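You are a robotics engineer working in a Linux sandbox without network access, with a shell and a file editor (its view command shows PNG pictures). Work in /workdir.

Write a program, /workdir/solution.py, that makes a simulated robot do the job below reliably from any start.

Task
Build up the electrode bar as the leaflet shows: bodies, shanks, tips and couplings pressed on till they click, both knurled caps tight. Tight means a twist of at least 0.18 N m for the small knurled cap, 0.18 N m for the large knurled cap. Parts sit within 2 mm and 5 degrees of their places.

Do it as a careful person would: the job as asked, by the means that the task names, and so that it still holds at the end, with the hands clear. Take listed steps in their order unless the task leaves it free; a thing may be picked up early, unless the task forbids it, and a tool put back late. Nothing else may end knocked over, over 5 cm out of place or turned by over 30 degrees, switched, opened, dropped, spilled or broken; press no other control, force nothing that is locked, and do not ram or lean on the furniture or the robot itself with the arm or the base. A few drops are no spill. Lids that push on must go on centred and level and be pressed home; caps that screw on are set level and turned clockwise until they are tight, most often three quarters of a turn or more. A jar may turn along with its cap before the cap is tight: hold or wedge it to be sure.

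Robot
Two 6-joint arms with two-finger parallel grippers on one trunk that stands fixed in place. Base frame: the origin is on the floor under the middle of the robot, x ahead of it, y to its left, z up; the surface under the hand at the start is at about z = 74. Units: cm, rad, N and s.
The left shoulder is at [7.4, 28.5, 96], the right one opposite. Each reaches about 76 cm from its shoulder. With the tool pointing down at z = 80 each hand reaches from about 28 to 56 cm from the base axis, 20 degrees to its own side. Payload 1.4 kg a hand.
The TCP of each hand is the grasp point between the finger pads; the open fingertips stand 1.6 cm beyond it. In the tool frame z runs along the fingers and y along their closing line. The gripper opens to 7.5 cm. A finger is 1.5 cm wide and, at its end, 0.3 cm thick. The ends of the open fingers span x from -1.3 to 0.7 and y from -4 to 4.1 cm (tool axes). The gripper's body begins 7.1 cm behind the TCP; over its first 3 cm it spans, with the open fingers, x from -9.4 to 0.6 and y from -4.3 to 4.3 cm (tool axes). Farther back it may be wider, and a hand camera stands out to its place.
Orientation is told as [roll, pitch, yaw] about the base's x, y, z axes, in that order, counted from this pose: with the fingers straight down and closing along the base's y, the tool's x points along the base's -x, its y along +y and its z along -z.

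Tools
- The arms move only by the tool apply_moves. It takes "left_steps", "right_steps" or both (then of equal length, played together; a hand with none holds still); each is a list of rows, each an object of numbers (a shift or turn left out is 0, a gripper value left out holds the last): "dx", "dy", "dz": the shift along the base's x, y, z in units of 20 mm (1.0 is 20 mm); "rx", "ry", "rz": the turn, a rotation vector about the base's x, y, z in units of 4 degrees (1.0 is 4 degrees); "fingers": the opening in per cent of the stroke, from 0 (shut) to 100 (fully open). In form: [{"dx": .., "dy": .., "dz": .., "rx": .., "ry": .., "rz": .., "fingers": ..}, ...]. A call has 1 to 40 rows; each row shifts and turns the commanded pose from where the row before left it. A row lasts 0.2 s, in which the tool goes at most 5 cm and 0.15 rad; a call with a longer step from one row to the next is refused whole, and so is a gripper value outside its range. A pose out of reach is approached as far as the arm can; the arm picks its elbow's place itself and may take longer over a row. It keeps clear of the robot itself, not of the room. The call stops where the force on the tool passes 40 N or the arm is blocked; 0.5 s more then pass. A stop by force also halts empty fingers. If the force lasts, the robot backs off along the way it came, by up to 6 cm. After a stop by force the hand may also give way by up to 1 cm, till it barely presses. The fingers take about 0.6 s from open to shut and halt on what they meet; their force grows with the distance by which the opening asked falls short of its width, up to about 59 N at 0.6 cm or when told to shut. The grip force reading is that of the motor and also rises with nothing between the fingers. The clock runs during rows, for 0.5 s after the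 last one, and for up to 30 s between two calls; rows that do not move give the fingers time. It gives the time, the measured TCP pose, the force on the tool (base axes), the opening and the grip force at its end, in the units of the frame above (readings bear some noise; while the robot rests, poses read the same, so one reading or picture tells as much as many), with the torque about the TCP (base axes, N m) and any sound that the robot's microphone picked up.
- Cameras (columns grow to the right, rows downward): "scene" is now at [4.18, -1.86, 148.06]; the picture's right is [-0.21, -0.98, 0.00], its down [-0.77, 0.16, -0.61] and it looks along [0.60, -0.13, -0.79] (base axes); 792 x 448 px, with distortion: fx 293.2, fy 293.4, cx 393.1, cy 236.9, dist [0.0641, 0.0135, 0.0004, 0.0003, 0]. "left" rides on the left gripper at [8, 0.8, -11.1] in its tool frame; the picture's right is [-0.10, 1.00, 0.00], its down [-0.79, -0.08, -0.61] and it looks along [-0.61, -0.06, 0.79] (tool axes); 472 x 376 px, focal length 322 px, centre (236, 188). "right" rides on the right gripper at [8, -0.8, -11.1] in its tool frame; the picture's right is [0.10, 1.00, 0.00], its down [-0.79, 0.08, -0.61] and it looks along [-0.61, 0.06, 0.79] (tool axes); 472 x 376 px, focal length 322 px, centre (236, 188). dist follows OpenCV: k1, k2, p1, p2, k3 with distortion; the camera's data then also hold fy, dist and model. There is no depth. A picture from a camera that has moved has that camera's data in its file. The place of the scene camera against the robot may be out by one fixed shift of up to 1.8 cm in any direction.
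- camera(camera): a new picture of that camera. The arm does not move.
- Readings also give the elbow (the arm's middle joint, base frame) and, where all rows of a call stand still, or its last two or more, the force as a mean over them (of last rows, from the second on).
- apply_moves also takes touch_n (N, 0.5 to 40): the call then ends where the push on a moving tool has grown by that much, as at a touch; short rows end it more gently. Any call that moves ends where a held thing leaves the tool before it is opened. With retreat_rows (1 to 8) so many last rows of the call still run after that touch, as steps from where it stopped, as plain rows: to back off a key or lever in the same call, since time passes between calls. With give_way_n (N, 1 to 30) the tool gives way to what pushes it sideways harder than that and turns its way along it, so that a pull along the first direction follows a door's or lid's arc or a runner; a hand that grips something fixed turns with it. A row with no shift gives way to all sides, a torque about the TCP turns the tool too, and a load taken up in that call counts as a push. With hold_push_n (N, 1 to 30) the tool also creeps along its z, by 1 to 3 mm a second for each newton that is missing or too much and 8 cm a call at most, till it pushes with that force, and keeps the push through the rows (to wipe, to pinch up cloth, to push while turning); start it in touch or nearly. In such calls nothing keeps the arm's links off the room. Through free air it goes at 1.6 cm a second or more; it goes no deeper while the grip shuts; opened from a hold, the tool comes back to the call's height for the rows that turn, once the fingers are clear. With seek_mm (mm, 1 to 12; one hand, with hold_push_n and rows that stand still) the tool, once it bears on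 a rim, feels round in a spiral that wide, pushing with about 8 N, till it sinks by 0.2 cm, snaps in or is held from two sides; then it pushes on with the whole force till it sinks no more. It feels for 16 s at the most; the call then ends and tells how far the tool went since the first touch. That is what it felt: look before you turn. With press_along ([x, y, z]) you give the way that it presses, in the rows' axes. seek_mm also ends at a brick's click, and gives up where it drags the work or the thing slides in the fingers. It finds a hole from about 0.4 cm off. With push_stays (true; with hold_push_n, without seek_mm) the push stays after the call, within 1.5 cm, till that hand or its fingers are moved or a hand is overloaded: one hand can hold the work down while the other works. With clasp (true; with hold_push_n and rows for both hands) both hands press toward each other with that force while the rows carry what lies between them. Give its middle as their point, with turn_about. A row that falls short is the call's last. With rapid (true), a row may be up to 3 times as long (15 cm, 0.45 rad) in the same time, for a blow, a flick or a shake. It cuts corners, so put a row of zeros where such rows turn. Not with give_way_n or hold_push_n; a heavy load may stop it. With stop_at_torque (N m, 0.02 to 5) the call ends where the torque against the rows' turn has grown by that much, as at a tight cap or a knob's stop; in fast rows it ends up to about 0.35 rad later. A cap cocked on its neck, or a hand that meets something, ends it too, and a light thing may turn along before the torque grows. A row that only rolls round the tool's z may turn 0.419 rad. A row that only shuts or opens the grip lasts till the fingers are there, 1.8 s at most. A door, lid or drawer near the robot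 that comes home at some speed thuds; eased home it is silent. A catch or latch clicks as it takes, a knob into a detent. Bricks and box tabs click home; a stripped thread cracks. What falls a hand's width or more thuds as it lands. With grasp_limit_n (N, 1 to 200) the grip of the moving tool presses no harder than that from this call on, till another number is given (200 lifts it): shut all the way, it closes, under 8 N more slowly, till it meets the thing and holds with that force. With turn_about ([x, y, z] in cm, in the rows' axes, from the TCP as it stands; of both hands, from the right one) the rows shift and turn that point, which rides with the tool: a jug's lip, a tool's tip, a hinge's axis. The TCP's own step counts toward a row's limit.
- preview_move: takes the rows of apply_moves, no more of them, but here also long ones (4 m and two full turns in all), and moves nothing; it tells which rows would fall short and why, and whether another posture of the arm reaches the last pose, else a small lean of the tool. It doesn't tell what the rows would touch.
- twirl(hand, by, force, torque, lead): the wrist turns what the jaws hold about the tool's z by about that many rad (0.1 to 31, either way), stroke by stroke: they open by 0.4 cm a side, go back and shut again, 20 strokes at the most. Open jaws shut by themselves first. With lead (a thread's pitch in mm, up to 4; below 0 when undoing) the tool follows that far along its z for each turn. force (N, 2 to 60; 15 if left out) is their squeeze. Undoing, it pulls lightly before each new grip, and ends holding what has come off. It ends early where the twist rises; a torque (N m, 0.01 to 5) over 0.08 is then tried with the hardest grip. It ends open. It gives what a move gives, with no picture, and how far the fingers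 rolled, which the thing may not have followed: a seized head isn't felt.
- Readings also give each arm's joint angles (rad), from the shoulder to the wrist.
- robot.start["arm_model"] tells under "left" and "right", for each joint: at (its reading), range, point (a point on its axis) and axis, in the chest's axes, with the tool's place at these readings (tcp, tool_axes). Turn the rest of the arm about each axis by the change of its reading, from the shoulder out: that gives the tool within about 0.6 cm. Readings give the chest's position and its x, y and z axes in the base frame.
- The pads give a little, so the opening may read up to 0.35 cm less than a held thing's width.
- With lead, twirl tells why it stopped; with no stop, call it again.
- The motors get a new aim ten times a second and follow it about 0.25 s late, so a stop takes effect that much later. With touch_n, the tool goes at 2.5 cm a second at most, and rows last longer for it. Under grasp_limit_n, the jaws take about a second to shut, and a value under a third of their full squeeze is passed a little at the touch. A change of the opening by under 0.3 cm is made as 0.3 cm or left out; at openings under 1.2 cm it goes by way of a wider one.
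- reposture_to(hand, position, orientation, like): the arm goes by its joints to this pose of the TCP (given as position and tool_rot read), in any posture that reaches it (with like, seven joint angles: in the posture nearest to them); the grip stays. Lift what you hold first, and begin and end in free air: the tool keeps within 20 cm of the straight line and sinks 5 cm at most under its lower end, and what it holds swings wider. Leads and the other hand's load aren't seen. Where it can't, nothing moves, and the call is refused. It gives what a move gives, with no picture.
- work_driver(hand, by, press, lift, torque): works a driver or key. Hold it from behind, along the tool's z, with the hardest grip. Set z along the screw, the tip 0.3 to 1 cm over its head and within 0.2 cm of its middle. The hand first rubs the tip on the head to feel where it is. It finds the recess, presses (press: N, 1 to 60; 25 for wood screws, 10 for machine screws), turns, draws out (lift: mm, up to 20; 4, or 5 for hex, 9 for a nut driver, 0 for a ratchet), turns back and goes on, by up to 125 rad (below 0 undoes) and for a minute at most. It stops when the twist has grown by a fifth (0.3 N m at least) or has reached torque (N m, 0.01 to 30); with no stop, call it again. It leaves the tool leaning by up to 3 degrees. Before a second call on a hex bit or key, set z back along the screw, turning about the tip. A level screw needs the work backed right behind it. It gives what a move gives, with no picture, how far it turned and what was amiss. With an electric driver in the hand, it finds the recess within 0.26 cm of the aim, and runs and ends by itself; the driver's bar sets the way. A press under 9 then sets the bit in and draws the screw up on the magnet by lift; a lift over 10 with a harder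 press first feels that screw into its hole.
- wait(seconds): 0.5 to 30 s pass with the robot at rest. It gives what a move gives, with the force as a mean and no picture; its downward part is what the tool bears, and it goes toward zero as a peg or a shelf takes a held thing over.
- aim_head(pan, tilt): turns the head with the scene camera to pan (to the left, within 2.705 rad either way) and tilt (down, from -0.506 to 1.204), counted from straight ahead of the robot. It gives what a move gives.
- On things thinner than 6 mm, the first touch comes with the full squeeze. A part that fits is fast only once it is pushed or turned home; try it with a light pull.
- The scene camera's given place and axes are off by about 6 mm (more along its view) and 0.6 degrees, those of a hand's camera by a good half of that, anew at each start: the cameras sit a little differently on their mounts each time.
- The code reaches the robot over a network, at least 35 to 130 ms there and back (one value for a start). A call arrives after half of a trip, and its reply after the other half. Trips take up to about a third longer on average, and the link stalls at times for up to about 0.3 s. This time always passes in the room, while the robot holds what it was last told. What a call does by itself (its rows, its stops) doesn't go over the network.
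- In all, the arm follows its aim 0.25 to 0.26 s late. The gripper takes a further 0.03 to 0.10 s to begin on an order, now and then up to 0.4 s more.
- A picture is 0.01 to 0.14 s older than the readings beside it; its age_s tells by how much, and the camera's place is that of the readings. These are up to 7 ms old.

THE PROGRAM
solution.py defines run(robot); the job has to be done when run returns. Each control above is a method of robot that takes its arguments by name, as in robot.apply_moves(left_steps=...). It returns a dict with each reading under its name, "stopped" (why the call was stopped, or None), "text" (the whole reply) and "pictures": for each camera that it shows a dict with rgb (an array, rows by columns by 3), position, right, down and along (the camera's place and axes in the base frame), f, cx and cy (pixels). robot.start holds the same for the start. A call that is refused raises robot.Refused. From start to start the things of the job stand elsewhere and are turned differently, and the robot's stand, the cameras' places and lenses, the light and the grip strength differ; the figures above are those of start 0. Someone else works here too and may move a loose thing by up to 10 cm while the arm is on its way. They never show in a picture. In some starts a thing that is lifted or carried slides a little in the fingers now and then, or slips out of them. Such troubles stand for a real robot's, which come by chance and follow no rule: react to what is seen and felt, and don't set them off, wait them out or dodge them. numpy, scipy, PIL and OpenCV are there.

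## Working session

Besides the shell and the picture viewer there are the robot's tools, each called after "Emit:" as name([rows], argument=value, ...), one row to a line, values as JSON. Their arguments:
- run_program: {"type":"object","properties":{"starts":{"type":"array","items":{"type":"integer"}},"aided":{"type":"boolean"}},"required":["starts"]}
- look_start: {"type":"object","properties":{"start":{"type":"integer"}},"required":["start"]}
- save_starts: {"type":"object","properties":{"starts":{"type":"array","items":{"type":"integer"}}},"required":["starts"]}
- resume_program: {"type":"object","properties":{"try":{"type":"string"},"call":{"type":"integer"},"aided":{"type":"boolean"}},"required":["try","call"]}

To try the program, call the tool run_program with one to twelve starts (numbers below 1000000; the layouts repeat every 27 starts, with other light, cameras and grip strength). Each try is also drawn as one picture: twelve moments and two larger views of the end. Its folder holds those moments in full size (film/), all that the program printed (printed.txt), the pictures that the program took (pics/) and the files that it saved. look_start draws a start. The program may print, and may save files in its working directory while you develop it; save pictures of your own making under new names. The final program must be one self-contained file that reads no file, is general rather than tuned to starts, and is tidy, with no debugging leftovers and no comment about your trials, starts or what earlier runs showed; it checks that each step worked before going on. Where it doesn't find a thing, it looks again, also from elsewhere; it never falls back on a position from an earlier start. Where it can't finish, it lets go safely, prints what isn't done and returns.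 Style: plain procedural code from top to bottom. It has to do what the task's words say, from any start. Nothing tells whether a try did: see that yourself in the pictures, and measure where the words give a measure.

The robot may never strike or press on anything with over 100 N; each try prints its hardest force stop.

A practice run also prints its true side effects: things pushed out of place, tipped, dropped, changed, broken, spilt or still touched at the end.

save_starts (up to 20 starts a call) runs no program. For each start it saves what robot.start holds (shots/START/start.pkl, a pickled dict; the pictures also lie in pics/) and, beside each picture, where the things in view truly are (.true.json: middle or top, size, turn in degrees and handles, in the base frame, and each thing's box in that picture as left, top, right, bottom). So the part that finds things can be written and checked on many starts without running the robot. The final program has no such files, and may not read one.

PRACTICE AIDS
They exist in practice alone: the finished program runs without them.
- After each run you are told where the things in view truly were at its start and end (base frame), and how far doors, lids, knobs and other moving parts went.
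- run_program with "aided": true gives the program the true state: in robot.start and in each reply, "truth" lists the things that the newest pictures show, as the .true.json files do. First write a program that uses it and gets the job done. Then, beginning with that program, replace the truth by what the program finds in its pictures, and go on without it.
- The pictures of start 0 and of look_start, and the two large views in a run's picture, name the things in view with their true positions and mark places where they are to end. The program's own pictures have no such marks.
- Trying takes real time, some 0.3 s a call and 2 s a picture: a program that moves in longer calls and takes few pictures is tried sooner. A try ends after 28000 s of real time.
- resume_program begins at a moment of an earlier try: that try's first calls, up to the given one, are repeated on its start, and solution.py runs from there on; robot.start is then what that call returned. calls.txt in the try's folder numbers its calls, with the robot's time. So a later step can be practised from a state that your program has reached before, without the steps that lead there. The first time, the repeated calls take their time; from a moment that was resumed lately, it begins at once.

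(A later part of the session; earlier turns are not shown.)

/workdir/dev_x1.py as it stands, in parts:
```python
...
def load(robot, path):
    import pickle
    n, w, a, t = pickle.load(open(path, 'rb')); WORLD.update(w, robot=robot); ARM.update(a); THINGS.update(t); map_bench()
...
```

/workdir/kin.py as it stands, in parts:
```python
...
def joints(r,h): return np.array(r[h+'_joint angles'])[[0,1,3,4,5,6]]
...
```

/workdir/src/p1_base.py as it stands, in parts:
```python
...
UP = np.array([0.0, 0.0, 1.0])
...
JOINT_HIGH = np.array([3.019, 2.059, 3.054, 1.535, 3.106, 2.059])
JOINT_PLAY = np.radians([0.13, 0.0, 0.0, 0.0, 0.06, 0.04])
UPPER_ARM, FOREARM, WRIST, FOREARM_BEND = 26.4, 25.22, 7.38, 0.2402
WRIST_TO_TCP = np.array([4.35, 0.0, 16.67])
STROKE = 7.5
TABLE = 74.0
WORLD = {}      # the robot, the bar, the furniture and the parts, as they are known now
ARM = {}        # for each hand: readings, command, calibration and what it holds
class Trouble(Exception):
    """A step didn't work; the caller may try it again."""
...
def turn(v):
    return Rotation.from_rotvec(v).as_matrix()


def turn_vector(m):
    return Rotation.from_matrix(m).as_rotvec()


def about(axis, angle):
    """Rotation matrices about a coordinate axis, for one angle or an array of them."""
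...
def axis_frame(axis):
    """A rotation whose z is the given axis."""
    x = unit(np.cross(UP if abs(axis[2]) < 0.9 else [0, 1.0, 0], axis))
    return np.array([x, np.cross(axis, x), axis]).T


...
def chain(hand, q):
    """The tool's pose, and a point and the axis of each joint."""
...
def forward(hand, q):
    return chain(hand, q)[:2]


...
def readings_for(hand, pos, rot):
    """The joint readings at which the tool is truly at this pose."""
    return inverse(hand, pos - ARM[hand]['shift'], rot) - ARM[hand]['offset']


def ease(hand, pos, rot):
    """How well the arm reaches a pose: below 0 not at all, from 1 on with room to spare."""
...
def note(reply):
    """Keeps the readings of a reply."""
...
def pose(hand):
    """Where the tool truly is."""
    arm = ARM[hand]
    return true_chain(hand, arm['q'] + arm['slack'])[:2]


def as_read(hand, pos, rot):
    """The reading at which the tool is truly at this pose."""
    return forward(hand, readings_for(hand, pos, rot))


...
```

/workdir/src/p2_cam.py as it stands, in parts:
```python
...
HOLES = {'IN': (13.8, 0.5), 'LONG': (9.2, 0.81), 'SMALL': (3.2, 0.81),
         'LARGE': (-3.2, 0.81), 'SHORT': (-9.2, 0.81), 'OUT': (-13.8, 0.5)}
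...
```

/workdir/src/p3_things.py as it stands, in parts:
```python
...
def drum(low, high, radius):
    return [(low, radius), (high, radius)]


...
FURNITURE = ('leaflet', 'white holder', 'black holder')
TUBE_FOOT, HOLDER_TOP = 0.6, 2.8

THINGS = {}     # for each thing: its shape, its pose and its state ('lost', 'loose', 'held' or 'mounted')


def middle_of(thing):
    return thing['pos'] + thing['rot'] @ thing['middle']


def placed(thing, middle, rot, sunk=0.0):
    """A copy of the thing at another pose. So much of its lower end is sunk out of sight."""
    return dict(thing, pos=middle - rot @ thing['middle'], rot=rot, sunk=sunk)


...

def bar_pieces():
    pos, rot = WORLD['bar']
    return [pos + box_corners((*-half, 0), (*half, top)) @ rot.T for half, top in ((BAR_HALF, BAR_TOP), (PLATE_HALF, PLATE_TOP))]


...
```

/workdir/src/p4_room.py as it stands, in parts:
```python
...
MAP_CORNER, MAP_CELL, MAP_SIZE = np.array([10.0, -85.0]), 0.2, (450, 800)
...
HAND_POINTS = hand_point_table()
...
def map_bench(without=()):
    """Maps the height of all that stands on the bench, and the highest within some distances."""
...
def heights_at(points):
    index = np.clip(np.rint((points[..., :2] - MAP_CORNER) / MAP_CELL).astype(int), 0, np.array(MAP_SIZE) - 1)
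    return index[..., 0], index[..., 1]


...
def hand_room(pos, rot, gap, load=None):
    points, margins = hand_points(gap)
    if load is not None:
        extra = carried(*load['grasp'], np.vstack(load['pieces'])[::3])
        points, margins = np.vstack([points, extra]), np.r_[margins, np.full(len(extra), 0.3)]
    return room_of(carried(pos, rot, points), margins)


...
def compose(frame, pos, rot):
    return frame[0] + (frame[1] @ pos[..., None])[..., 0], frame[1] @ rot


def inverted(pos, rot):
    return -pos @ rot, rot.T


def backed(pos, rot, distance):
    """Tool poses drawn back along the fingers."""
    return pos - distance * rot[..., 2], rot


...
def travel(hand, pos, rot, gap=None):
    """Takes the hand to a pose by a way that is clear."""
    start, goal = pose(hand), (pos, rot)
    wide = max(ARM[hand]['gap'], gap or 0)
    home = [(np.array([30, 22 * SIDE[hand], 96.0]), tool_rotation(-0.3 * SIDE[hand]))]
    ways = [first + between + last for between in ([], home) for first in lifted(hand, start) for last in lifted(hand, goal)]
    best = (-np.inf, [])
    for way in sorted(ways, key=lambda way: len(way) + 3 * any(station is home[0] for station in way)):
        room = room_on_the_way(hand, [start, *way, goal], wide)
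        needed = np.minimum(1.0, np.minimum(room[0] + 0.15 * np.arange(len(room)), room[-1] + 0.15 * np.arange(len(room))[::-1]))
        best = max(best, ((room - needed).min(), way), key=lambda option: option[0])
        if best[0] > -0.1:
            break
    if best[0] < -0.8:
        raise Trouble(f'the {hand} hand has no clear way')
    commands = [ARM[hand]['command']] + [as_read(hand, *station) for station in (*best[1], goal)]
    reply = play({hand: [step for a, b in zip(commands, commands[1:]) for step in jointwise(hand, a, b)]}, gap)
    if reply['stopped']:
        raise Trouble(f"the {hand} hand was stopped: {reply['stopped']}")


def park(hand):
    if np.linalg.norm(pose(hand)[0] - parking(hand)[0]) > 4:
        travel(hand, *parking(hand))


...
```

```bash
cd /workdir && cp -r src tmp/src_v1
python3 - <<'E'
import re
s=open('/workdir/src/p1_base.py').read()
s=s.replace("""JOINT_PLAY = np.radians([0.13, 0.0, 0.0, 0.0, 0.06, 0.04])
""","""JOINT_PLAY = np.radians([0.13, 0.0, 0.0, 0.0, 0.06, 0.04])
JOINT_LAG = np.radians([0.14, 0.42, 0.25, 0.15, 0.28, 0.22])
JOINT_STIFFNESS = np.array([80.0, 80.0, 80.0, 10.0, 10.0, 10.0])
""")
i=s.index('def as_read(')
s=s[:i]+'''def command_for(hand, q):
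    """The command under which the soft joints come to these readings, with the weight that the hand bears."""
    pos, _, points, axes = chain(hand, q)
    return forward(hand, q + np.cross(axes, pos - points)[:, 2] / 100 * ARM[hand]['weight'] / JOINT_STIFFNESS)


def straight(start, end, step):
    """The poses along a straight line."""
    spin = turn_vector(end[1] @ start[1].T)
    count = int(max(np.linalg.norm(end[0] - start[0]) / step, np.linalg.norm(spin) / 0.145)) + 1
    return [(start[0] + t * (end[0] - start[0]), turn(t * spin) @ start[1]) for t in np.arange(1, count + 1) / count]


def jointwise(hand, q0, q1):
    """The commands along an even movement of the joints."""
    fine = [forward(hand, q0 + t * (q1 - q0)) for t in np.linspace(0, 1, 9)]
    longest = max(max(np.linalg.norm(a[0] - b[0]) / 4.2, np.linalg.norm(turn_vector(a[1] @ b[1].T)) / 0.135)
                  for a, b in zip(fine, fine[1:]))
    count = int(8 * longest) + 1
    return [command_for(hand, q0 + t * (q1 - q0)) for t in np.arange(1, count + 1) / count]


def play(hand, path, gap=None, **options):
    """Leads a hand's command along a path. After a stop the command is where the hand is."""
    arm, rows = ARM[hand], []
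    for station in path:
        for pos, rot in straight(arm['command'], station, 4.8):
            step = np.r_[(pos - arm['command'][0]) / 2, np.degrees(turn_vector(rot @ arm['command'][1].T)) / 4]
            rows.append(dict(zip(('dx', 'dy', 'dz', 'rx', 'ry', 'rz'), step.tolist())))
            if gap is not None:
                rows[-1]['fingers'] = float(np.clip(100 * gap / STROKE, 0, 100))
            arm['command'] = (pos, rot)
    for first in range(0, len(rows), 40):
        reply = note(WORLD['robot'].apply_moves(**{hand + '_steps': rows[first:first + 40]}, **options))
        if reply['stopped'] or 'out of reach' in reply['text']:
            arm['command'] = arm['read']
            break
    return reply


def must(reply):
    if reply['stopped']:
        raise Trouble(reply['stopped'])


def follow(hand, poses, gap=None, pause=0, **options):
    """Leads the tool through poses nearby, pushing each joint by as much as its friction makes it lag."""
    arm = ARM[hand]
    angles = np.array([readings_for(hand, *station) for station in poses])
    way = angles[-1] - arm['q'] - arm['slack']
    extra = arm['trim'] + (JOINT_LAG + JOINT_PLAY) * np.clip(2 * way / JOINT_LAG, -1, 1)
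    path = [command_for(hand, q + extra) for q in angles]
    return play(hand, path + path[-1:] * pause, gap, **options)


def move(hand, pos, rot, gap=None, step=2.0, pause=0, **options):
    return follow(hand, straight(pose(hand), (pos, rot), step), gap, pause, **options)


def reach(hand, pos, rot, tolerance, point=np.zeros(3), step=2.0):
    """Moves to a pose nearby, and corrects till a point of the tool is there. Its height matters least."""
    arm = ARM[hand]
    for _ in range(5):
        must(move(hand, pos, rot, step=step, pause=1))
        now = pose(hand)
        if np.linalg.norm((now[0] - pos + (now[1] - rot) @ point) * [1, 1, 0.4]) < tolerance:
            break
        arm['trim'] = np.clip(arm['trim'] + 0.5 * (readings_for(hand, pos, rot) - arm['q'] - arm['slack']), -0.02, 0.02)


def stay(hand, rows=2, gap=None, **options):
    return play(hand, [ARM[hand]['command']] * rows, gap, **options)
'''
open('/workdir/src/p1_base.py','w').write(s)

s=open('/workdir/src/p4_room.py').read()
i=s.index("    commands = [ARM[hand]['command']] + [as_read"); j=s.index('def park(')
s=s[:i]+'''    angles = [ARM[hand]['q']] + [readings_for(hand, *station) for station in (*best[1], goal)]
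    ARM[hand]['trim'] = np.zeros(6)
    must(play(hand, [step for a, b in zip(angles, angles[1:]) for step in jointwise(hand, a, b)] + [command_for(hand, angles[-1])], gap))


'''+s[j:]
open('/workdir/src/p4_room.py','w').write(s)
E
cat > src/p5_plan.py <<'E'


# ---------------------------------------------------------------------------------------------- planning

BACK_OFF = 3.5
SLANTS = np.radians([0, 10, 20, 30, 40, 48, 55, 65, 78, 90, 105, 120, -12, -25, -40, -48, -55, -65, -78, -90, -105, -120])


def grip_drum(thing):
    """The stretch of a part that the fingers take: its low end, its high end and its radius."""
    return thing['drums'][-1] - [0, 0.4, 0] if 'pin' in thing['name'] else max(thing['drums'], key=lambda drum: drum[2])


def grasps_of(thing):
    """The ways to hold a part: its pose in the tool frame, the slant of its axis there, and a cost."""
    low, high, radius = grip_drum(thing)
    axis_points = np.arange(low + 0.025, high, 0.05)
    grasps = []
    for slant in SLANTS:
        rot = about(1, slant + np.pi)
        crosswise = abs(slant) > 0.8
        beyond = (np.array([[0.45, 0, 0], [-0.65, 0, 0]]) @ rot[:, 0] * np.sign(-slant)).max()
        for depth in (0.62, 0.4, 0.2) if crosswise else (0.62,):
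            for level in np.arange(high + 0.2, low - 0.1, -max(0.3, (high - low) / 9)):
                pos = np.array([-0.15, 0, 1.6 - depth]) - level * rot[:, 2]
                x, _, z = (pos + axis_points[:, None] * rot[:, 2]).T
                touching = axis_points[(z < 1.6) & (x < 0.5) & (x > -0.6 - 0.9 * (1.55 - z))]
                lowest = ((np.array([[0.5, 0, 1.6], [-0.65, 0, 1.6], [-3.1, 0, -1.2], [0.6, 0, -1.2]]) - pos) @ rot[:, 2]).min()
                if len(touching) >= 12 and touching.max() - level < 2.6 and ('pin' not in thing['name'] or lowest > low + 0.1):
                    off_middle = abs(touching.mean() - thing['length'] / 2) if crosswise else 0
                    cost = 2.5 * max(0, 1.35 - 0.05 * len(touching)) + 0.2 * off_middle + 2.5 * (0.62 - depth)
                    grasps.append(dict(pose=(pos, rot), slant=slant, level=level, depth=depth, cost=cost))
    return grasps


def holds(hand, thing, places, grasps, lift, turns):
    """For each place of a part and each grasp: the cost, the tool's position and rotation, and the opening."""
    frames = np.array([axis_frame(rot[:, 2]) for _, rot in places])[:, None, None] @ about(2, turns)
    shift, spin = (np.array(column)[:, None] for column in zip(*(inverted(*grasp['pose']) for grasp in grasps)))
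    pos, rot = compose((np.array([pos for pos, _ in places])[:, None, None], frames), shift, spin)
    cost, gaps = np.full(pos.shape[:3], np.inf), np.zeros(pos.shape[:3])
    index = np.nonzero((rot[..., 2, 2] < -0.5) & (np.abs(rot[..., 2, 1]) < 0.4))
    reach = np.minimum(ease(hand, pos[index], rot[index]), ease(hand, pos[index] + lift * UP, rot[index]) + 0.1)
    index, reach = tuple(i[reach > 0] for i in index), reach[reach > 0]
    p, r = pos[index], rot[index]
    base = 2 * np.maximum(1 - reach, 0) ** 2 + 1.5 * (1 + r[:, 2, 2]) + 6 * r[:, 2, 1] ** 2
    todo = np.ones(len(p), bool)
    for spare, extra in ((1.3, 0), (0.7, 0.8)):
        gap = max(2 * grip_drum(thing)[2] + spare, 1.3)
        things, bench = np.full((2, len(p)), -1.0)
        things[todo], bench[todo] = hand_room(p[todo], r[todo], gap)
        clear = (things > 0) & (bench > 0)
        things[clear] = np.minimum(things[clear], hand_room(*backed(p[clear], r[clear], 0.5 * BACK_OFF), gap)[0])
        total = base + extra + 5 * np.maximum(0.6 - things, 0) ** 2 + 3 * np.maximum(0.25 - bench, 0)
        better = (things > 0) & (bench > 0) & (total < cost[index])
        chosen = tuple(i[better] for i in index)
        cost[chosen], gaps[chosen] = total[better], gap
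        todo = (bench > 0) & (things > -0.4) & (things < 0.3)
    best = (*np.indices(cost.shape[:2]), cost.argmin(2))
    return cost[best] + [grasp['cost'] for grasp in grasps], pos[best], rot[best], gaps[best]


def hold_in(table, hand, grasps, place, grasp):
    cost, pos, rot, gap = (column[place, grasp] for column in table)
    return dict(hand=hand, grasp=grasps[grasp], cost=cost, tool=(pos, rot), gap=gap)


def free_places(thing):
    """Poses in which the part could rest on the bench with room round it, and a cost for each."""
    grid = np.stack(np.meshgrid(np.arange(28, 68, 4.0), np.arange(-56, 56, 4.0)), -1).reshape(-1, 2)
    inside = -(grid @ WORLD['floor'][:, :2].T + WORLD['floor'][:, 2]).max(1)
    taken = cv2.distanceTransform((WORLD['heights'][..., 0] == 0).astype(np.uint8), cv2.DIST_L2, 3) * MAP_CELL
    room = taken[heights_at(grid)] - thing['length'] / 2
    costs = 0.25 * np.maximum(5 - inside, 0) + 0.3 * np.maximum(4 - room, 0) + 0.008 * np.linalg.norm(grid - middle_of(thing)[:2], axis=1)
    rests = thing['rests'][1::2] if thing['stands'] is False or abs(thing['rot'][2, 2]) < 0.5 else thing['rests'][:1]
    places = [(placed(thing, np.r_[grid[i], TABLE + height], rot), costs[i])
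              for i in np.flatnonzero((inside > 0) & (room > 1.5)) for rot, height in rests]
    return [(place['pos'], place['rot']) for place, _ in places], np.array([cost for _, cost in places])


def plan(thing, seat):
    """The next leg of the cheapest way to get a part to its seat: the hold that takes it, and the hold that leaves it."""
    fine, grasps = np.radians(np.arange(0, 360, 10)), grasps_of(thing)
    picks = {hand: holds(hand, thing, [(thing['pos'], thing['rot'])], grasps, thing['sunk'] + 2, fine) for hand in ARM}
    finals = {hand: holds(hand, thing, [(seat['pos'], seat['rot'])], grasps, seat['stroke'] + 1.5, fine) for hand in ARM}
    direct = {hand: picks[hand][0][0] + finals[hand][0][0] for hand in ARM}
    hand = min(ARM, key=lambda hand: direct[hand].min())
    g = direct[hand].argmin()
    best = dict(cost=direct[hand][g], pick=hold_in(picks[hand], hand, grasps, 0, g), drop=hold_in(finals[hand], hand, grasps, 0, g), place=None)
    if best['cost'] < 5:
        return best
    places, place_costs = free_places(thing)
    useful = {int(np.argmin(table[0][0] + 99 * np.array([grasp['slant'] != slant for grasp in grasps])))
              for table in (*picks.values(), *finals.values()) for slant in SLANTS}
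    useful |= {int(np.argmin([grasp['cost'] + 99 * (grasp['slant'] != slant) for grasp in grasps])) for slant in SLANTS}
    return best
E
python3 - <<'E'
import sys; sys.path.insert(0,'/workdir')
from lib import *
import time
n,w,a,t=pickle.load(open('runs/009_start1/state_survey.pkl','rb')); WORLD.update(w); ARM.update(a); THINGS.update(t)
print(len(HAND_POINTS))
for name in ('small body','large body','long shank','red coupling'):
    th=THINGS[name]; map_bench([name]); G=grasps_of(th); print(name,len(G))
    pl=placed(th,np.array([35,-55,74+th['radius']]),about(2,1.57)@about(1,np.pi/2))
    places=[(pl['pos'],pl['rot'])]+[(placed(th,np.array([30,-60,74+th['radius']]),r)['pos'],r) for r,_ in th['rests'][1:]]
    t0=time.time(); T=holds('right',th,places,G,2,np.radians(np.arange(0,360,10))); print(time.time()-t0)
    for s in SLANTS:
        c=T[0]+99*np.array([g['slant']!=s for g in G]); i,j=np.unravel_index(c.argmin(),c.shape)
        if c[i,j]<50 and abs(s)<1.2: print('  slant %.0f cost %.2f (grasp %.2f) level %.2f depth %.2f  nplaces %d'%(np.degrees(s),c[i,j],G[j]['cost'],G[j]['level'],G[j]['depth'],(c.min(1)<50).sum()))
E
```

```text
766
small body 354
2.215975284576416
  slant 48 cost 1.55 (grasp 0.63) level 1.95 depth 0.40  nplaces 9
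  slant 55 cost 0.35 (grasp 0.08) level 2.25 depth 0.62  nplaces 13
  slant 65 cost 0.21 (grasp 0.07) level 1.65 depth 0.62  nplaces 17
  slant -48 cost 0.42 (grasp 0.03) level 2.25 depth 0.62  nplaces 14
  slant -55 cost 0.30 (grasp 0.02) level 2.25 depth 0.62  nplaces 15
  slant -65 cost 0.16 (grasp 0.02) level 2.25 depth 0.62  nplaces 16
large body 354
1.702056884765625
  slant 48 cost 0.46 (grasp 0.08) level 1.65 depth 0.62  nplaces 10
  slant 55 cost 0.35 (grasp 0.08) level 2.25 depth 0.62  nplaces 13
  slant 65 cost 0.21 (grasp 0.07) level 1.65 depth 0.62  nplaces 17
  slant -48 cost 0.42 (grasp 0.03) level 2.25 depth 0.62  nplaces 14
  slant -55 cost 0.30 (grasp 0.02) level 2.25 depth 0.62  nplaces 15
  slant -65 cost 0.16 (grasp 0.02) level 2.25 depth 0.62  nplaces 16
long shank 421
1.7156012058258057
  slant 48 cost 2.30 (grasp 1.32) level 4.00 depth 0.20  nplaces 6
  slant 55 cost 0.77 (grasp 0.22) level 4.00 depth 0.62  nplaces 13
  slant 65 cost 0.41 (grasp 0.05) level 3.45 depth 0.62  nplaces 17
  slant -48 cost 0.93 (grasp 0.05) level 3.45 depth 0.62  nplaces 15
  slant -55 cost 0.78 (grasp 0.05) level 4.00 depth 0.62  nplaces 15
  slant -65 cost 0.52 (grasp 0.04) level 4.00 depth 0.62  nplaces 17
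red coupling 355
1.093125581741333
  slant 55 cost 0.81 (grasp 0.02) level 2.12 depth 0.62  nplaces 12
  slant 65 cost 0.61 (grasp 0.01) level 1.52 depth 0.62  nplaces 15
  slant -48 cost 1.14 (grasp 0.03) level 2.12 depth 0.62  nplaces 14
  slant -55 cost 0.99 (grasp 0.03) level 2.42 depth 0.62  nplaces 15
  slant -65 cost 0.74 (grasp 0.02) level 2.42 depth 0.62  nplaces 16
```

```bash
cd /workdir && cat > tmp/t15.py <<'E'
import sys; sys.path.insert(0,'/workdir')
from lib import *
n,w,a,t=pickle.load(open('runs/009_start1/state_survey.pkl','rb')); WORLD.update(w); ARM.update(a); THINGS.update(t)
for h in ARM: ARM[h]['offset']*=0; ARM[h]['shift']*=0
S=[('small body','SMALL',2.63,1.6),('large body','LARGE',2.63,1.6),('small bush','SMALL',5.6,1.5),('large bush','LARGE',5.6,1.5),('small pin','SMALL',5.8,1.6),('large pin','LARGE',5.8,1.6),('small cap','SMALL',6.2,3.7),('large cap','LARGE',6.2,3.7),('long tube','LONG',1.6,2.6),('short tube','SHORT',1.6,2.6),('long shank','LONG',2.6,6.8),('short shank','SHORT',2.6,4.8),('first tip','LONG',9.15,1.1),('second tip','SHORT',7.15,1.1),('blue coupling','IN',2.82,1.4),('red coupling','OUT',2.82,1.4)]
for bar in ((53.6,4.8),(48,-20.8),(52,-1)):
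    WORLD['bar']=(np.r_[bar,74.],np.eye(3)); print(bar)
    for k,th in THINGS.items(): th['state']='lost'
    for name,hole,z,stroke in S:
        th=THINGS[name]; map_bench([name]); G=[g for g in grasps_of(th) if abs(g['slant'])<1.2]
        seat=(WORLD['bar'][0]+[0,HOLES[hole][0],z],np.eye(3)); out=''
        for h in ARM:
            T=holds(h,th,[seat],G,stroke+1,np.radians(np.arange(0,360,10))); out+=' |'+h[0]
            for s in sorted(SLANTS):
                c=(T[0][0]+99*np.array([g['slant']!=s for g in G])).min()
                if c<50: out+=' %.0f:%.1f'%(np.degrees(s),c)
        print('  ',name,out)
        th.update(pos=seat[0],rot=seat[1],state='mounted',sunk=0.0)
E
python3 tmp/t15.py
```

```text
(53.6, 4.8)
   small body  |l -55:3.6 -48:1.3 -40:0.6 -25:0.4 -12:0.3 0:0.7 20:0.3 30:0.6 40:0.6 48:0.8 55:1.2 |r -48:3.0 -40:2.3 30:2.1 40:0.6 48:0.8 55:1.2
   large body  |l -55:3.6 -48:1.7 -40:1.0 -25:0.9 -12:1.2 20:0.7 30:0.6 40:0.6 48:0.8 55:1.2 |r -55:3.1 -48:1.3 -40:0.7 -25:1.4 30:0.6 40:0.6 48:0.8 55:1.2
   small bush  |l -55:1.6 -48:0.9 -40:0.6 -25:0.4 -12:0.4 0:1.0 20:0.3 30:0.4 40:0.6 48:0.9 55:1.0 |r -48:3.2 40:1.0 48:0.9 55:1.0
   large bush  |l -55:2.2 -48:2.4 -40:1.6 -25:1.6 -12:2.5 20:1.8 30:1.1 40:1.2 48:1.5 55:1.6 |r -55:1.8 -48:2.4 -40:1.3 -25:2.7 30:1.1 40:1.2 48:1.5 55:1.6
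   small pin  |l -55:2.4 -48:1.5 -40:1.2 -25:1.0 -12:1.1 0:2.1 20:1.0 30:1.1 40:1.2 48:1.6 55:1.7 |r -48:4.9 40:1.9 48:1.6 55:1.7
   large pin  |l -55:2.9 -48:2.1 -40:2.0 -25:2.0 -12:2.5 20:3.8 30:1.1 40:1.2 48:1.6 55:1.7 |r -55:2.7 -48:2.4 -40:1.9 30:1.1 40:1.2 48:1.6 55:1.7
   small cap  |l -55:1.0 -48:0.5 -40:0.4 -25:0.1 -12:0.2 0:1.4 20:0.1 30:0.2 40:0.4 48:0.5 55:0.7 |r -48:2.3 40:0.4 48:0.5 55:0.7
   large cap  |l -55:1.2 -48:0.9 -40:0.7 -25:0.7 -12:1.9 20:1.5 30:0.2 40:0.4 48:0.5 55:0.7 |r -55:1.0 -48:0.8 -40:0.6 30:0.2 40:0.4 48:0.5 55:0.7
   long tube  |l -55:0.9 -48:0.6 -40:0.4 -25:0.1 -12:0.0 0:0.0 10:0.3 20:0.1 30:0.2 40:0.4 48:1.0 55:1.1 |r 40:2.0 48:1.0 55:1.1
   short tube  |l -55:2.4 -48:2.8 30:0.2 40:0.4 48:0.9 55:1.0 |r -55:1.7 -48:1.0 -40:0.4 -25:0.5 -12:0.8 20:0.1 30:0.2 40:0.4 48:0.9 55:1.0
   long shank  |l -55:0.8 -48:0.6 -40:0.4 -25:0.1 -12:0.0 0:0.9 20:0.1 30:0.2 40:0.4 48:0.7 55:0.9 |r 48:0.7 55:0.9
   short shank  |l -55:2.2 30:0.5 40:0.4 48:0.6 55:0.8 |r -55:1.4 -48:0.7 -40:0.5 -25:0.5 -12:0.8 20:0.2 30:0.2 40:0.4 48:0.6 55:0.8
   first tip  |l -55:0.7 -48:0.6 -40:0.4 -25:0.1 -12:0.0 0:0.1 10:0.7 20:0.1 30:0.2 40:0.4 48:0.6 55:0.7 |r 40:2.6 48:0.6 55:0.7
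   second tip  |l -55:2.0 -48:3.2 30:0.3 40:0.4 48:0.6 55:0.7 |r -55:0.8 -48:0.7 -40:0.5 -25:0.4 -12:0.8 20:0.1 30:0.2 40:0.4 48:0.6 55:0.7
   blue coupling  |l -55:1.3 -48:0.7 -40:0.5 -25:0.3 -12:0.1 0:0.0 10:0.1 20:0.2 30:0.4 40:0.6 48:0.7 55:1.0 |r 55:3.1
   red coupling  |l -55:4.6 -48:2.5 40:0.6 48:0.7 55:1.0 |r -55:1.3 -48:0.7 -40:0.5 -25:0.3 -12:0.1 0:0.5 10:1.9 20:0.2 30:0.4 40:0.6 48:0.7 55:1.0
(48, -20.8)
   small body  |l 40:0.6 48:0.8 55:1.2 |r -55:4.0 -48:1.7 -40:0.6 -25:0.4 -12:0.1 0:0.0 10:0.1 20:0.3 30:0.6 40:0.6 48:0.8 55:1.2
   large body  |l 48:2.3 55:1.2 |r -48:6.3 -40:0.6 -25:0.4 -12:0.1 0:0.0 10:0.1 20:0.3 30:0.6 40:0.6 48:0.8 55:1.2
   small bush  |l 40:1.3 48:1.0 55:1.0 |r -55:1.6 -48:1.5 -40:0.6 -25:0.4 -12:0.3 0:0.2 10:0.3 20:0.3 30:0.4 40:0.6 48:0.9 55:1.0
   large bush  |l 48:4.0 55:1.6 |r -55:2.3 -48:1.5 -40:1.2 -25:1.0 -12:0.9 0:0.9 10:0.9 20:1.0 30:1.1 40:1.2 48:1.5 55:1.6
   small pin  |l 40:2.9 48:2.3 55:1.7 |r -55:2.4 -48:2.2 -40:1.2 -25:1.0 -12:0.9 0:0.9 10:0.9 20:1.0 30:1.1 40:1.2 48:1.6 55:1.7
   large pin  |l 55:2.0 |r -55:2.4 -48:1.5 -40:1.2 -25:1.0 -12:0.9 0:0.9 10:0.9 20:1.0 30:1.1 40:1.2 48:1.6 55:1.7
   small cap  |l 40:0.7 48:0.5 55:0.7 |r -55:0.7 -48:0.5 -40:0.4 -25:0.1 -12:0.0 0:0.0 10:0.0 20:0.1 30:0.2 40:0.4 48:0.5 55:0.7
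   large cap  |l 55:0.8 |r -55:1.0 -48:0.5 -40:0.4 -25:0.1 -12:0.0 0:0.0 10:0.0 20:0.1 30:0.2 40:0.4 48:0.5 55:0.7
   long tube  |l -55:2.0 -48:2.3 30:0.4 40:0.4 48:1.0 55:1.1 |r -55:0.9 -48:0.6 -40:0.4 -25:0.1 -12:0.0 0:0.0 10:0.0 20:0.1 30:0.2 40:0.4 48:1.0 55:1.1
   short tube  |l |r -55:1.6 -48:0.9 -40:0.4 -25:0.1 -12:0.0 0:0.0 10:0.0 20:0.1 30:0.2 40:0.4 48:0.9 55:1.0
   long shank  |l -55:2.0 30:1.5 40:0.4 48:0.7 55:0.9 |r -55:0.7 -48:0.6 -40:0.4 -25:0.1 -12:0.0 0:0.0 10:0.0 20:0.1 30:0.2 40:0.4 48:0.7 55:0.9
   short shank  |l |r -55:1.3 -48:0.6 -40:0.4 -25:0.1 -12:0.0 0:0.0 10:0.0 20:0.1 30:0.2 40:0.4 48:0.6 55:0.8
   first tip  |l -55:1.8 -48:4.1 30:0.7 40:0.4 48:0.6 55:0.7 |r -55:0.7 -48:0.6 -40:0.4 -25:0.1 -12:0.0 0:0.0 10:0.0 20:0.1 30:0.2 40:0.4 48:0.6 55:0.7
   second tip  |l |r -55:0.7 -48:0.6 -40:0.4 -25:0.1 -12:0.0 0:0.0 10:0.0 20:0.1 30:0.2 40:0.4 48:0.6 55:0.7
   blue coupling  |l -55:1.5 -48:1.0 -40:0.9 -25:1.4 -12:1.9 20:3.2 30:0.4 40:0.6 48:0.7 55:1.0 |r -55:1.3 -48:0.7 -40:0.5 -25:0.3 -12:0.1 0:0.0 10:0.1 20:0.4 30:0.4 40:0.6 48:0.7 55:1.0
   red coupling  |l |r -55:1.3 -48:0.7 -40:0.5 -25:0.3 -12:0.1 0:0.0 10:0.1 20:0.2 30:0.4 40:0.6 48:0.7 55:1.0
(52, -1)
   small body  |l -55:3.1 -48:1.3 -40:0.6 -25:0.4 -12:0.5 0:1.9 20:0.3 30:0.6 40:0.6 48:0.8 55:1.2 |r -55:2.7 -48:1.3 -40:0.6 -25:0.8 20:1.4 30:0.6 40:0.6 48:0.8 55:1.2
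   large body  |l -55:3.3 -48:1.8 -40:1.4 -25:2.3 30:0.6 40:0.6 48:0.8 55:1.2 |r -55:3.8 -48:1.9 -40:0.6 -25:0.4 -12:0.2 0:0.9 20:0.3 30:0.6 40:0.6 48:0.8 55:1.2
   small bush  |l -55:1.6 -48:1.5 -40:1.2 -25:1.0 -12:1.6 20:0.4 30:0.4 40:0.6 48:0.9 55:1.0 |r -55:1.6 -48:1.5 -40:1.2 -25:1.7 20:2.9 30:0.4 40:0.6 48:0.9 55:1.0
   large bush  |l -55:2.0 -48:2.9 -40:2.2 -25:3.7 30:1.1 40:1.2 48:1.5 55:1.6 |r -55:1.6 -48:1.7 -40:1.2 -25:1.5 -12:1.0 20:1.0 30:1.1 40:1.2 48:1.5 55:1.6
   small pin  |l -55:2.7 -48:1.6 -40:1.2 -25:1.5 -12:2.0 20:1.1 30:1.1 40:1.2 48:1.6 55:1.7 |r -55:2.4 -48:3.1 -40:1.4 -25:2.0 30:1.1 40:1.2 48:1.6 55:1.7
   large pin  |l -55:3.0 -48:3.0 -40:3.1 -25:3.0 30:1.1 40:1.2 48:1.6 55:1.7 |r -55:2.4 -48:1.5 -40:1.2 -25:1.0 -12:1.9 20:1.0 30:1.1 40:1.2 48:1.6 55:1.7
   small cap  |l -55:1.0 -48:0.5 -40:0.4 -25:0.3 -12:1.0 20:0.2 30:0.2 40:0.4 48:0.5 55:0.7 |r -55:0.7 -48:0.5 -40:0.4 -25:1.4 30:0.2 40:0.4 48:0.5 55:0.7
   large cap  |l -55:1.0 -48:1.2 -40:1.8 -25:2.1 30:0.2 40:0.4 48:0.5 55:0.7 |r -55:1.4 -48:0.5 -40:0.4 -25:0.2 -12:0.6 20:0.1 30:0.2 40:0.4 48:0.5 55:0.7
   long tube  |l -55:0.9 -48:0.6 -40:0.4 -25:0.1 -12:0.0 0:0.2 10:1.0 20:0.1 30:0.2 40:0.4 48:1.0 55:1.1 |r -55:2.6 -48:1.8 -40:1.3 30:0.9 40:0.4 48:1.0 55:1.1
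   short tube  |l -55:2.3 40:0.4 48:0.9 55:1.0 |r -55:1.6 -48:0.9 -40:0.4 -25:0.1 -12:0.0 0:0.0 10:0.1 20:0.1 30:0.2 40:0.4 48:0.9 55:1.0
   long shank  |l -55:0.8 -48:0.6 -40:0.4 -25:0.1 -12:0.2 0:1.2 20:0.1 30:0.2 40:0.4 48:0.7 55:0.9 |r -55:2.4 -48:1.7 -40:2.2 40:0.4 48:0.7 55:0.9
   short shank  |l -55:2.2 40:0.4 48:0.6 55:0.8 |r -55:1.3 -48:0.6 -40:0.4 -25:0.1 -12:0.0 0:0.1 10:0.4 20:0.1 30:0.2 40:0.4 48:0.6 55:0.8
   first tip  |l -55:0.7 -48:0.6 -40:0.4 -25:0.1 -12:0.1 0:0.6 10:1.5 20:0.1 30:0.2 40:0.4 48:0.6 55:0.7 |r -55:2.4 -48:1.7 -40:1.8 30:1.3 40:0.4 48:0.6 55:0.7
   second tip  |l -55:2.0 40:0.4 48:0.6 55:0.7 |r -55:0.7 -48:0.6 -40:0.4 -25:0.1 -12:0.0 0:0.0 10:0.2 20:0.1 30:0.2 40:0.4 48:0.6 55:0.7
   blue coupling  |l -55:1.3 -48:0.7 -40:0.5 -25:0.3 -12:0.1 0:0.0 10:0.1 20:0.2 30:0.4 40:0.6 48:0.7 55:1.0 |r 40:3.5 48:1.1 55:1.0
   red coupling  |l 40:3.3 48:0.9 55:1.0 |r -55:1.3 -48:0.7 -40:0.5 -25:0.3 -12:0.1 0:0.0 10:0.1 20:0.2 30:0.4 40:0.6 48:0.7 55:1.0
```

```bash
cd /workdir && cat > src/p5_plan.py <<'E'


# ---------------------------------------------------------------------------------------------- planning

BACK_OFF = 3.5
REGRIP_COST = 2.0
SLANTS = np.radians([0, 10, 20, 30, 40, 48, 55, 68, 90, 112, 125, -12, -25, -40, -48, -55, -68, -90, -112, -125])
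ALL_ROUND = np.radians(np.arange(0, 360, 10))
PAD = np.array([[0.5, 0, 1.6], [-0.65, 0, 1.6], [-3.1, 0, -1.2], [0.6, 0, -1.2]])


def grip_drum(thing):
    """The stretch of a part that the fingers take: its low end, its high end and its radius."""
    return thing['drums'][-1] - [0, 0.4, 0] if 'pin' in thing['name'] else max(thing['drums'], key=lambda drum: drum[2])


def grasps_of(thing):
    """The ways to hold a part: its pose in the tool frame, the slant of its axis there, and a cost."""
    low, high, radius = grip_drum(thing)
    axis_points = np.arange(low + 0.025, high, 0.05)
    grasps = []
    for slant in SLANTS:
        rot = about(1, slant + np.pi)
        across = rot[:, 0] * np.sign(rot[2, 0])
        overhang = ((PAD[:2] - [-0.15, 0, 1.6]) @ across).max()
        steep = abs(slant) > 0.8
        lying = max(radius, thing['radius']) - 0.2
        for beyond in {min(lying, 0.9), max(min(lying, 0.9) - 0.25, 0.15), 0.7} if steep else (overhang + 0.62 * across[2],):
            options = []
            for level in np.arange(high + 0.2, low - 0.1, -max(0.25, (high - low) / 12)):
                pos = np.array([-0.15, 0, 1.6 - ((beyond - overhang) / across[2] if steep else 0.62)]) - level * rot[:, 2]
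                x, _, z = (pos + axis_points[:, None] * rot[:, 2]).T
                touching = axis_points[(z < 1.6) & (x < 0.5) & (x > -0.6 - 0.9 * (1.55 - z))]
                clear = 'pin' not in thing['name'] or ((PAD - pos) @ rot[:, 2]).min() > low + 0.1
                if len(touching) >= (12 if radius > 0.5 else 6) and touching.max() - level < 2.6 and clear:
                    cost = 2.5 * max(0, 1.35 - 0.05 * len(touching))
                    cost += steep * (0.2 * abs(touching.mean() - thing['length'] / 2) + 2 * max(0.7 - beyond, 0))
                    options.append(dict(pose=(pos, rot), slant=slant, level=level, cost=cost))
            if options:
                best = int(np.argmin([option['cost'] + 0.01 * abs(option['level'] - high + 1.2) for option in options]))
                grasps += [options[i] for i in sorted({0, best // 3, 2 * best // 3, best, (best + len(options)) // 2})]
    return grasps


def holds(hand, thing, places, grasps, lift, turns=ALL_ROUND):
    """For each place of a part, each grasp and each turn round its axis: the cost, the tool's pose and the opening."""
    frames = np.array([axis_frame(rot[:, 2]) for _, rot in places])[:, None, None] @ about(2, turns)
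    shift, spin = (np.array(column)[:, None] for column in zip(*(inverted(*grasp['pose']) for grasp in grasps)))
    pos, rot = compose((np.array([pos for pos, _ in places])[:, None, None], frames), shift, spin)
    cost, gaps = np.full(pos.shape[:3], np.inf), np.zeros(pos.shape[:3])
    index = np.nonzero((rot[..., 2, 2] < -0.5) & (np.abs(rot[..., 2, 1]) < 0.4))
    spare_reach = np.minimum(ease(hand, pos[index], rot[index]), ease(hand, pos[index] + lift * UP, rot[index]) + 0.1)
    index, spare_reach = tuple(i[spare_reach > 0] for i in index), spare_reach[spare_reach > 0]
    p, r = pos[index], rot[index]
    base = 2 * np.maximum(1 - spare_reach, 0) ** 2 + 2 * (1 + r[:, 2, 2]) + 6 * r[:, 2, 1] ** 2
    todo = np.ones(len(p), bool)
    for spare, extra in ((1.3, 0), (0.7, 0.8)):
        gap = max(2 * grip_drum(thing)[2] + spare, 1.3)
        things, bench = np.full((2, len(p)), -1.0)
        things[todo], bench[todo] = hand_room(p[todo], r[todo], gap)
        clear = (things > 0) & (bench > 0)
        things[clear] = np.minimum(things[clear], hand_room(*backed(p[clear], r[clear], 0.5 * BACK_OFF), gap)[0])
        total = base + extra + 5 * np.maximum(0.6 - things, 0) ** 2 + 3 * np.maximum(0.25 - bench, 0)
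        better = (things > 0) & (bench > 0) & (total < cost[index])
        chosen = tuple(i[better] for i in index)
        cost[chosen], gaps[chosen] = total[better], gap
        todo = (bench > 0) & (things > -0.4) & (things < 0.3)
    return dict(hand=hand, grasps=grasps, cost=cost + np.array([[grasp['cost']] for grasp in grasps]), pos=pos, rot=rot, gap=gaps)


def hold_in(table, place, grasp, turn_index=None):
    """One hold out of a table, at its best turn unless one is given."""
    at = place, grasp, table['cost'][place, grasp].argmin() if turn_index is None else turn_index
    return dict(hand=table['hand'], grasp=table['grasps'][grasp], cost=table['cost'][at], gap=table['gap'][at],
                tool=(table['pos'][at], table['rot'][at]))


def free_places(thing):
    """The part at poses in which it could rest on the bench with room round it, and a cost for each."""
    grid = np.stack(np.meshgrid(np.arange(28, 68, 4.0), np.arange(-56, 56, 4.0)), -1).reshape(-1, 2)
    inside = -(grid @ WORLD['floor'][:, :2].T + WORLD['floor'][:, 2]).max(1)
    taken = cv2.distanceTransform((WORLD['heights'][..., 0] == 0).astype(np.uint8), cv2.DIST_L2, 3) * MAP_CELL
    room = taken[heights_at(grid)] - thing['length'] / 2
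    costs = 0.2 * np.maximum(5 - inside, 0) + 0.25 * np.maximum(4 - room, 0) + 0.008 * np.linalg.norm(grid - middle_of(thing)[:2], axis=1)
    spots = [i for i in np.argsort(costs) if inside[i] > 0 and room[i] > 1.5][:60]
    stands = thing['rot'][2, 2] > 0.8 and 'tube' not in thing['name']
    rests = thing['rests'][:1] if stands else thing['rests'][1::2]
    places = [placed(thing, np.r_[grid[i], TABLE + height], rot) for i in spots for rot, height in rests]
    return places, np.repeat(costs[spots], len(rests)), ALL_ROUND[::2] if stands else np.radians([0, 180])


def plan(thing, seat):
    """The next leg of the cheapest way to get a part to its seat: the hold that takes it, the one that leaves it, and where."""
    map_bench([thing['name']])
    grasps = grasps_of(thing)
    picks = [holds(hand, thing, [(thing['pos'], thing['rot'])], grasps, thing['sunk'] + 2) for hand in ARM]
    finals = [holds(hand, thing, [(seat['pos'], seat['rot'])], grasps, seat['entries'][0] + 1.5) for hand in ARM]
    pick_cost, final_cost = (np.array([table['cost'][0].min(1) for table in tables]) for tables in (picks, finals))
    h, g = np.unravel_index(np.argmin(pick_cost + final_cost), pick_cost.shape)
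    best = dict(cost=pick_cost[h, g] + final_cost[h, g], pick=hold_in(picks[h], 0, g), drop=hold_in(finals[h], 0, g), place=None)
    if best['cost'] < pick_cost.min() + final_cost.min() + REGRIP_COST + 1 or np.isinf(pick_cost.min()):
        return best
    places, place_cost, turns = free_places(thing)
    if not places:
        return best
    resting = np.min([holds(hand, thing, [(place['pos'], place['rot']) for place in places[:24]], grasps, 2, turns)['cost'].min((0, 2))
                      for hand in ARM], axis=0)
    slants = np.array([grasp['slant'] for grasp in grasps])
    scores = [np.where(slants == slant, cost + resting, np.inf) for cost in (*pick_cost, *final_cost) for slant in SLANTS]
    useful = sorted({int(score.argmin()) for score in scores if np.isfinite(score.min())})
    if not useful:
        return best
    tables = [holds(hand, thing, [(place['pos'], place['rot']) for place in places], [grasps[g] for g in useful], 2, turns) for hand in ARM]
    rest_cost = np.array([table['cost'].min(2) for table in tables])
    to_go = (rest_cost + final_cost[:, None, useful]).min((0, 2))
    for _ in range(3):
        leaving = rest_cost + (to_go + place_cost)[:, None] + REGRIP_COST
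        to_go = np.minimum(to_go, (rest_cost + leaving.min(1, keepdims=True)).min((0, 2)))
    total = leaving + pick_cost[:, None, useful]
    h, p, g = np.unravel_index(np.argmin(total), total.shape)
    if total[h, p, g] < best['cost']:
        best = dict(cost=total[h, p, g], pick=hold_in(picks[h], 0, useful[g]), drop=hold_in(tables[h], p, g), place=places[p])
    return best
E
python3 - <<'E'
s=open('/workdir/src/p3_things.py').read()
s=s.replace("""TUBE_FOOT, HOLDER_TOP = 0.6, 2.8
""","""TUBE_FOOT, HOLDER_TOP = 0.6, 2.8

# The leaflet's order. For each part: its hole, the height of its foot on the bar, how far above
# that it meets what it goes into or over, and how it is fastened.
STEPS = {'small body': ('SMALL', 2.63, (1.57,), 'press'), 'large body': ('LARGE', 2.63, (1.57,), 'press'),
         'small bush': ('SMALL', 5.6, (1.4,), None), 'large bush': ('LARGE', 5.6, (1.4,), None),
         'small pin': ('SMALL', 5.8, (1.55,), None), 'large pin': ('LARGE', 5.8, (1.55,), None),
         'small cap': ('SMALL', 6.2, (3.7, 0.8), 'screw'), 'large cap': ('LARGE', 6.2, (3.7, 0.8), 'screw'),
         'long tube': ('LONG', 1.6, (2.6,), None), 'short tube': ('SHORT', 1.6, (2.6,), None),
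         'long shank': ('LONG', 2.6, (6.8, 1.6), 'press'), 'short shank': ('SHORT', 2.6, (4.8, 1.6), 'press'),
         'first tip': ('LONG', 9.15, (1.05,), 'press'), 'second tip': ('SHORT', 7.15, (1.05,), 'press'),
         'blue coupling': ('IN', 2.82, (1.38,), 'press'), 'red coupling': ('OUT', 2.82, (1.38,), 'press')}
""")
s=s.replace("""def bar_pieces():""","""def seat_of(name):
    \"\"\"A copy of the part at its place on the bar.\"\"\"
    hole, height, entries, _ = STEPS[name]
    pos, rot = compose(WORLD['bar'], np.array([0, HOLES[hole][0], height]), np.eye(3))
    return dict(THINGS[name], pos=pos, rot=rot, sunk=entries[-1] * ('cap' not in name and 'tip' not in name), entries=entries)


def bar_pieces():""")
open('/workdir/src/p3_things.py','w').write(s)
E
cat > tmp/t16.py <<'E'
import sys; sys.path.insert(0,'/workdir')
from lib import *
import time
n,w,a,t=pickle.load(open('runs/009_start1/state_survey.pkl','rb')); WORLD.update(w); ARM.update(a); THINGS.update(t)
THINGS['short tube'].update(placed(THINGS['short tube'],np.array([50.05,20.55,77.5]),np.eye(3),2.2),state='loose')
WORLD['floor']=ConvexHull(np.array([middle_of(t)[:2] for t in THINGS.values() if t['name']!='leaflet'])).equations
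def d(h): return '%s s%.0f l%.2f c%.2f yaw%.0f'%(h['hand'],np.degrees(h['grasp']['slant']),h['grasp']['level'],h['cost'],np.degrees(np.arctan2(-h['tool'][1][1,0],-h['tool'][1][0,0])))
for name in STEPS:
    th=THINGS[name]; print(name,len(grasps_of(th)))
    for k in range(4):
        t0=time.time(); p=plan(th,seat_of(name))
        print('    %.1fs cost %.2f'%(time.time()-t0,p['cost']),d(p['pick']),'->',d(p['drop']),None if p['place'] is None else (middle_of(p['place']),p['place']['rot'][:,2]))
        if p['place'] is None: break
        th.update(p['place'])
    th.update(seat_of(name),state='mounted')
E
python3 tmp/t16.py
```

```text
small body 217
    0.3s cost inf left s0 l3.50 cinf yaw160 -> left s0 l3.50 cinf yaw-0 None
large body 217
    0.3s cost inf left s0 l3.50 cinf yaw141 -> left s0 l3.50 cinf yaw-0 None
small bush 204
    0.4s cost 0.30 right s0 l1.95 c0.06 yaw-50 -> right s0 l1.95 c0.24 yaw-60 None
large bush 219
    0.3s cost 1.73 right s30 l1.95 c0.58 yaw10 -> right s30 l1.95 c1.15 yaw90 None
small pin 109
    0.3s cost 0.88 right s0 l2.65 c0.00 yaw-10 -> right s0 l2.65 c0.88 yaw130 None
large pin 114
    0.3s cost 0.88 right s0 l2.65 c0.00 yaw0 -> right s0 l2.65 c0.88 yaw90 None
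small cap 220
    0.3s cost 0.00 right s0 l1.45 c0.00 yaw-20 -> right s0 l1.45 c0.00 yaw-80 None
large cap 220
    0.3s cost 0.00 right s0 l1.95 c0.00 yaw50 -> right s0 l1.95 c0.00 yaw100 None
long tube 210
    0.3s cost 0.09 left s-12 l6.05 c0.04 yaw-130 -> left s-12 l6.05 c0.05 yaw-150 None
short tube 218
    0.3s cost 2.21 left s48 l4.55 c1.04 yaw-0 -> left s48 l4.55 c1.17 yaw-30 None
long shank 208
    0.2s cost inf left s0 l6.34 cinf yaw53 -> left s0 l6.34 cinf yaw-0 None
short shank 218
    0.2s cost inf left s0 l4.50 cinf yaw-108 -> left s0 l4.50 cinf yaw-0 None
first tip 218
    0.2s cost 4.68 left s48 l2.10 c2.51 yaw10 -> left s48 l2.10 c2.17 yaw-0 None
second tip 218
    0.4s cost 0.00 right s0 l1.35 c0.00 yaw110 -> right s0 l1.35 c0.00 yaw-0 None
blue coupling 220
    0.3s cost 1.53 right s-48 l2.62 c0.74 yaw-33 -> right s-48 l2.62 c0.79 yaw150 None
red coupling 220
    0.2s cost inf left s0 l3.37 cinf yaw92 -> left s0 l3.37 cinf yaw-0 None
```

```bash
cd /workdir && sed -i 's/np.radians(\[0, 180\])/np.radians([90, -90])/' src/p5_plan.py && python3 tmp/t16.py
```

```text
small body 217
    0.3s cost inf left s0 l3.50 cinf yaw160 -> left s0 l3.50 cinf yaw-0 None
large body 217
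    0.3s cost inf left s0 l3.50 cinf yaw141 -> left s0 l3.50 cinf yaw-0 None
small bush 204
    0.4s cost 0.30 right s0 l1.95 c0.06 yaw-50 -> right s0 l1.95 c0.24 yaw-60 None
large bush 219
    0.3s cost 1.73 right s30 l1.95 c0.58 yaw10 -> right s30 l1.95 c1.15 yaw90 None
small pin 109
    0.3s cost 0.88 right s0 l2.65 c0.00 yaw-10 -> right s0 l2.65 c0.88 yaw130 None
large pin 114
    0.3s cost 0.88 right s0 l2.65 c0.00 yaw0 -> right s0 l2.65 c0.88 yaw90 None
small cap 220
    0.3s cost 0.00 right s0 l1.45 c0.00 yaw-20 -> right s0 l1.45 c0.00 yaw-80 None
large cap 220
    0.3s cost 0.00 right s0 l1.95 c0.00 yaw50 -> right s0 l1.95 c0.00 yaw100 None
long tube 210
    0.3s cost 0.09 left s-12 l6.05 c0.04 yaw-130 -> left s-12 l6.05 c0.05 yaw-150 None
short tube 218
    0.3s cost 2.21 left s48 l4.55 c1.04 yaw-0 -> left s48 l4.55 c1.17 yaw-30 None
long shank 208
    0.3s cost 8.05 right s-68 l5.93 c2.19 yaw147 -> right s-68 l5.93 c0.98 yaw-60 (array([ 36.  , -12.  ,  75.07]), array([-0.5 ,  0.87,  0.  ]))
    0.2s cost 1.26 left s-48 l3.45 c0.55 yaw-60 -> left s-48 l3.45 c0.70 yaw70 None
short shank 218
    0.3s cost 5.88 left s-68 l3.50 c0.30 yaw-18 -> left s-68 l3.50 c0.29 yaw-60 (array([ 36.  , -12.  ,  75.07]), array([-0.5 ,  0.87,  0.  ]))
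    0.3s cost 1.85 right s-48 l3.50 c1.02 yaw-60 -> right s-48 l3.50 c0.83 yaw-100 None
first tip 218
    0.2s cost 4.68 left s48 l2.10 c2.51 yaw10 -> left s48 l2.10 c2.17 yaw-0 None
second tip 218
    0.4s cost 0.00 right s0 l1.35 c0.00 yaw110 -> right s0 l1.35 c0.00 yaw-0 None
blue coupling 220
    0.3s cost 1.53 right s-48 l2.62 c0.74 yaw-33 -> right s-48 l2.62 c0.79 yaw150 None
red coupling 220
    0.3s cost 8.63 left s112 l1.87 c0.93 yaw2 -> left s112 l1.87 c0.90 yaw-120 (array([36.  ,  4.  , 74.99]), array([-0.5 , -0.87,  0.  ]))
    0.2s cost 1.53 right s-48 l2.62 c0.74 yaw60 -> right s-48 l2.62 c0.79 yaw-110 None
```

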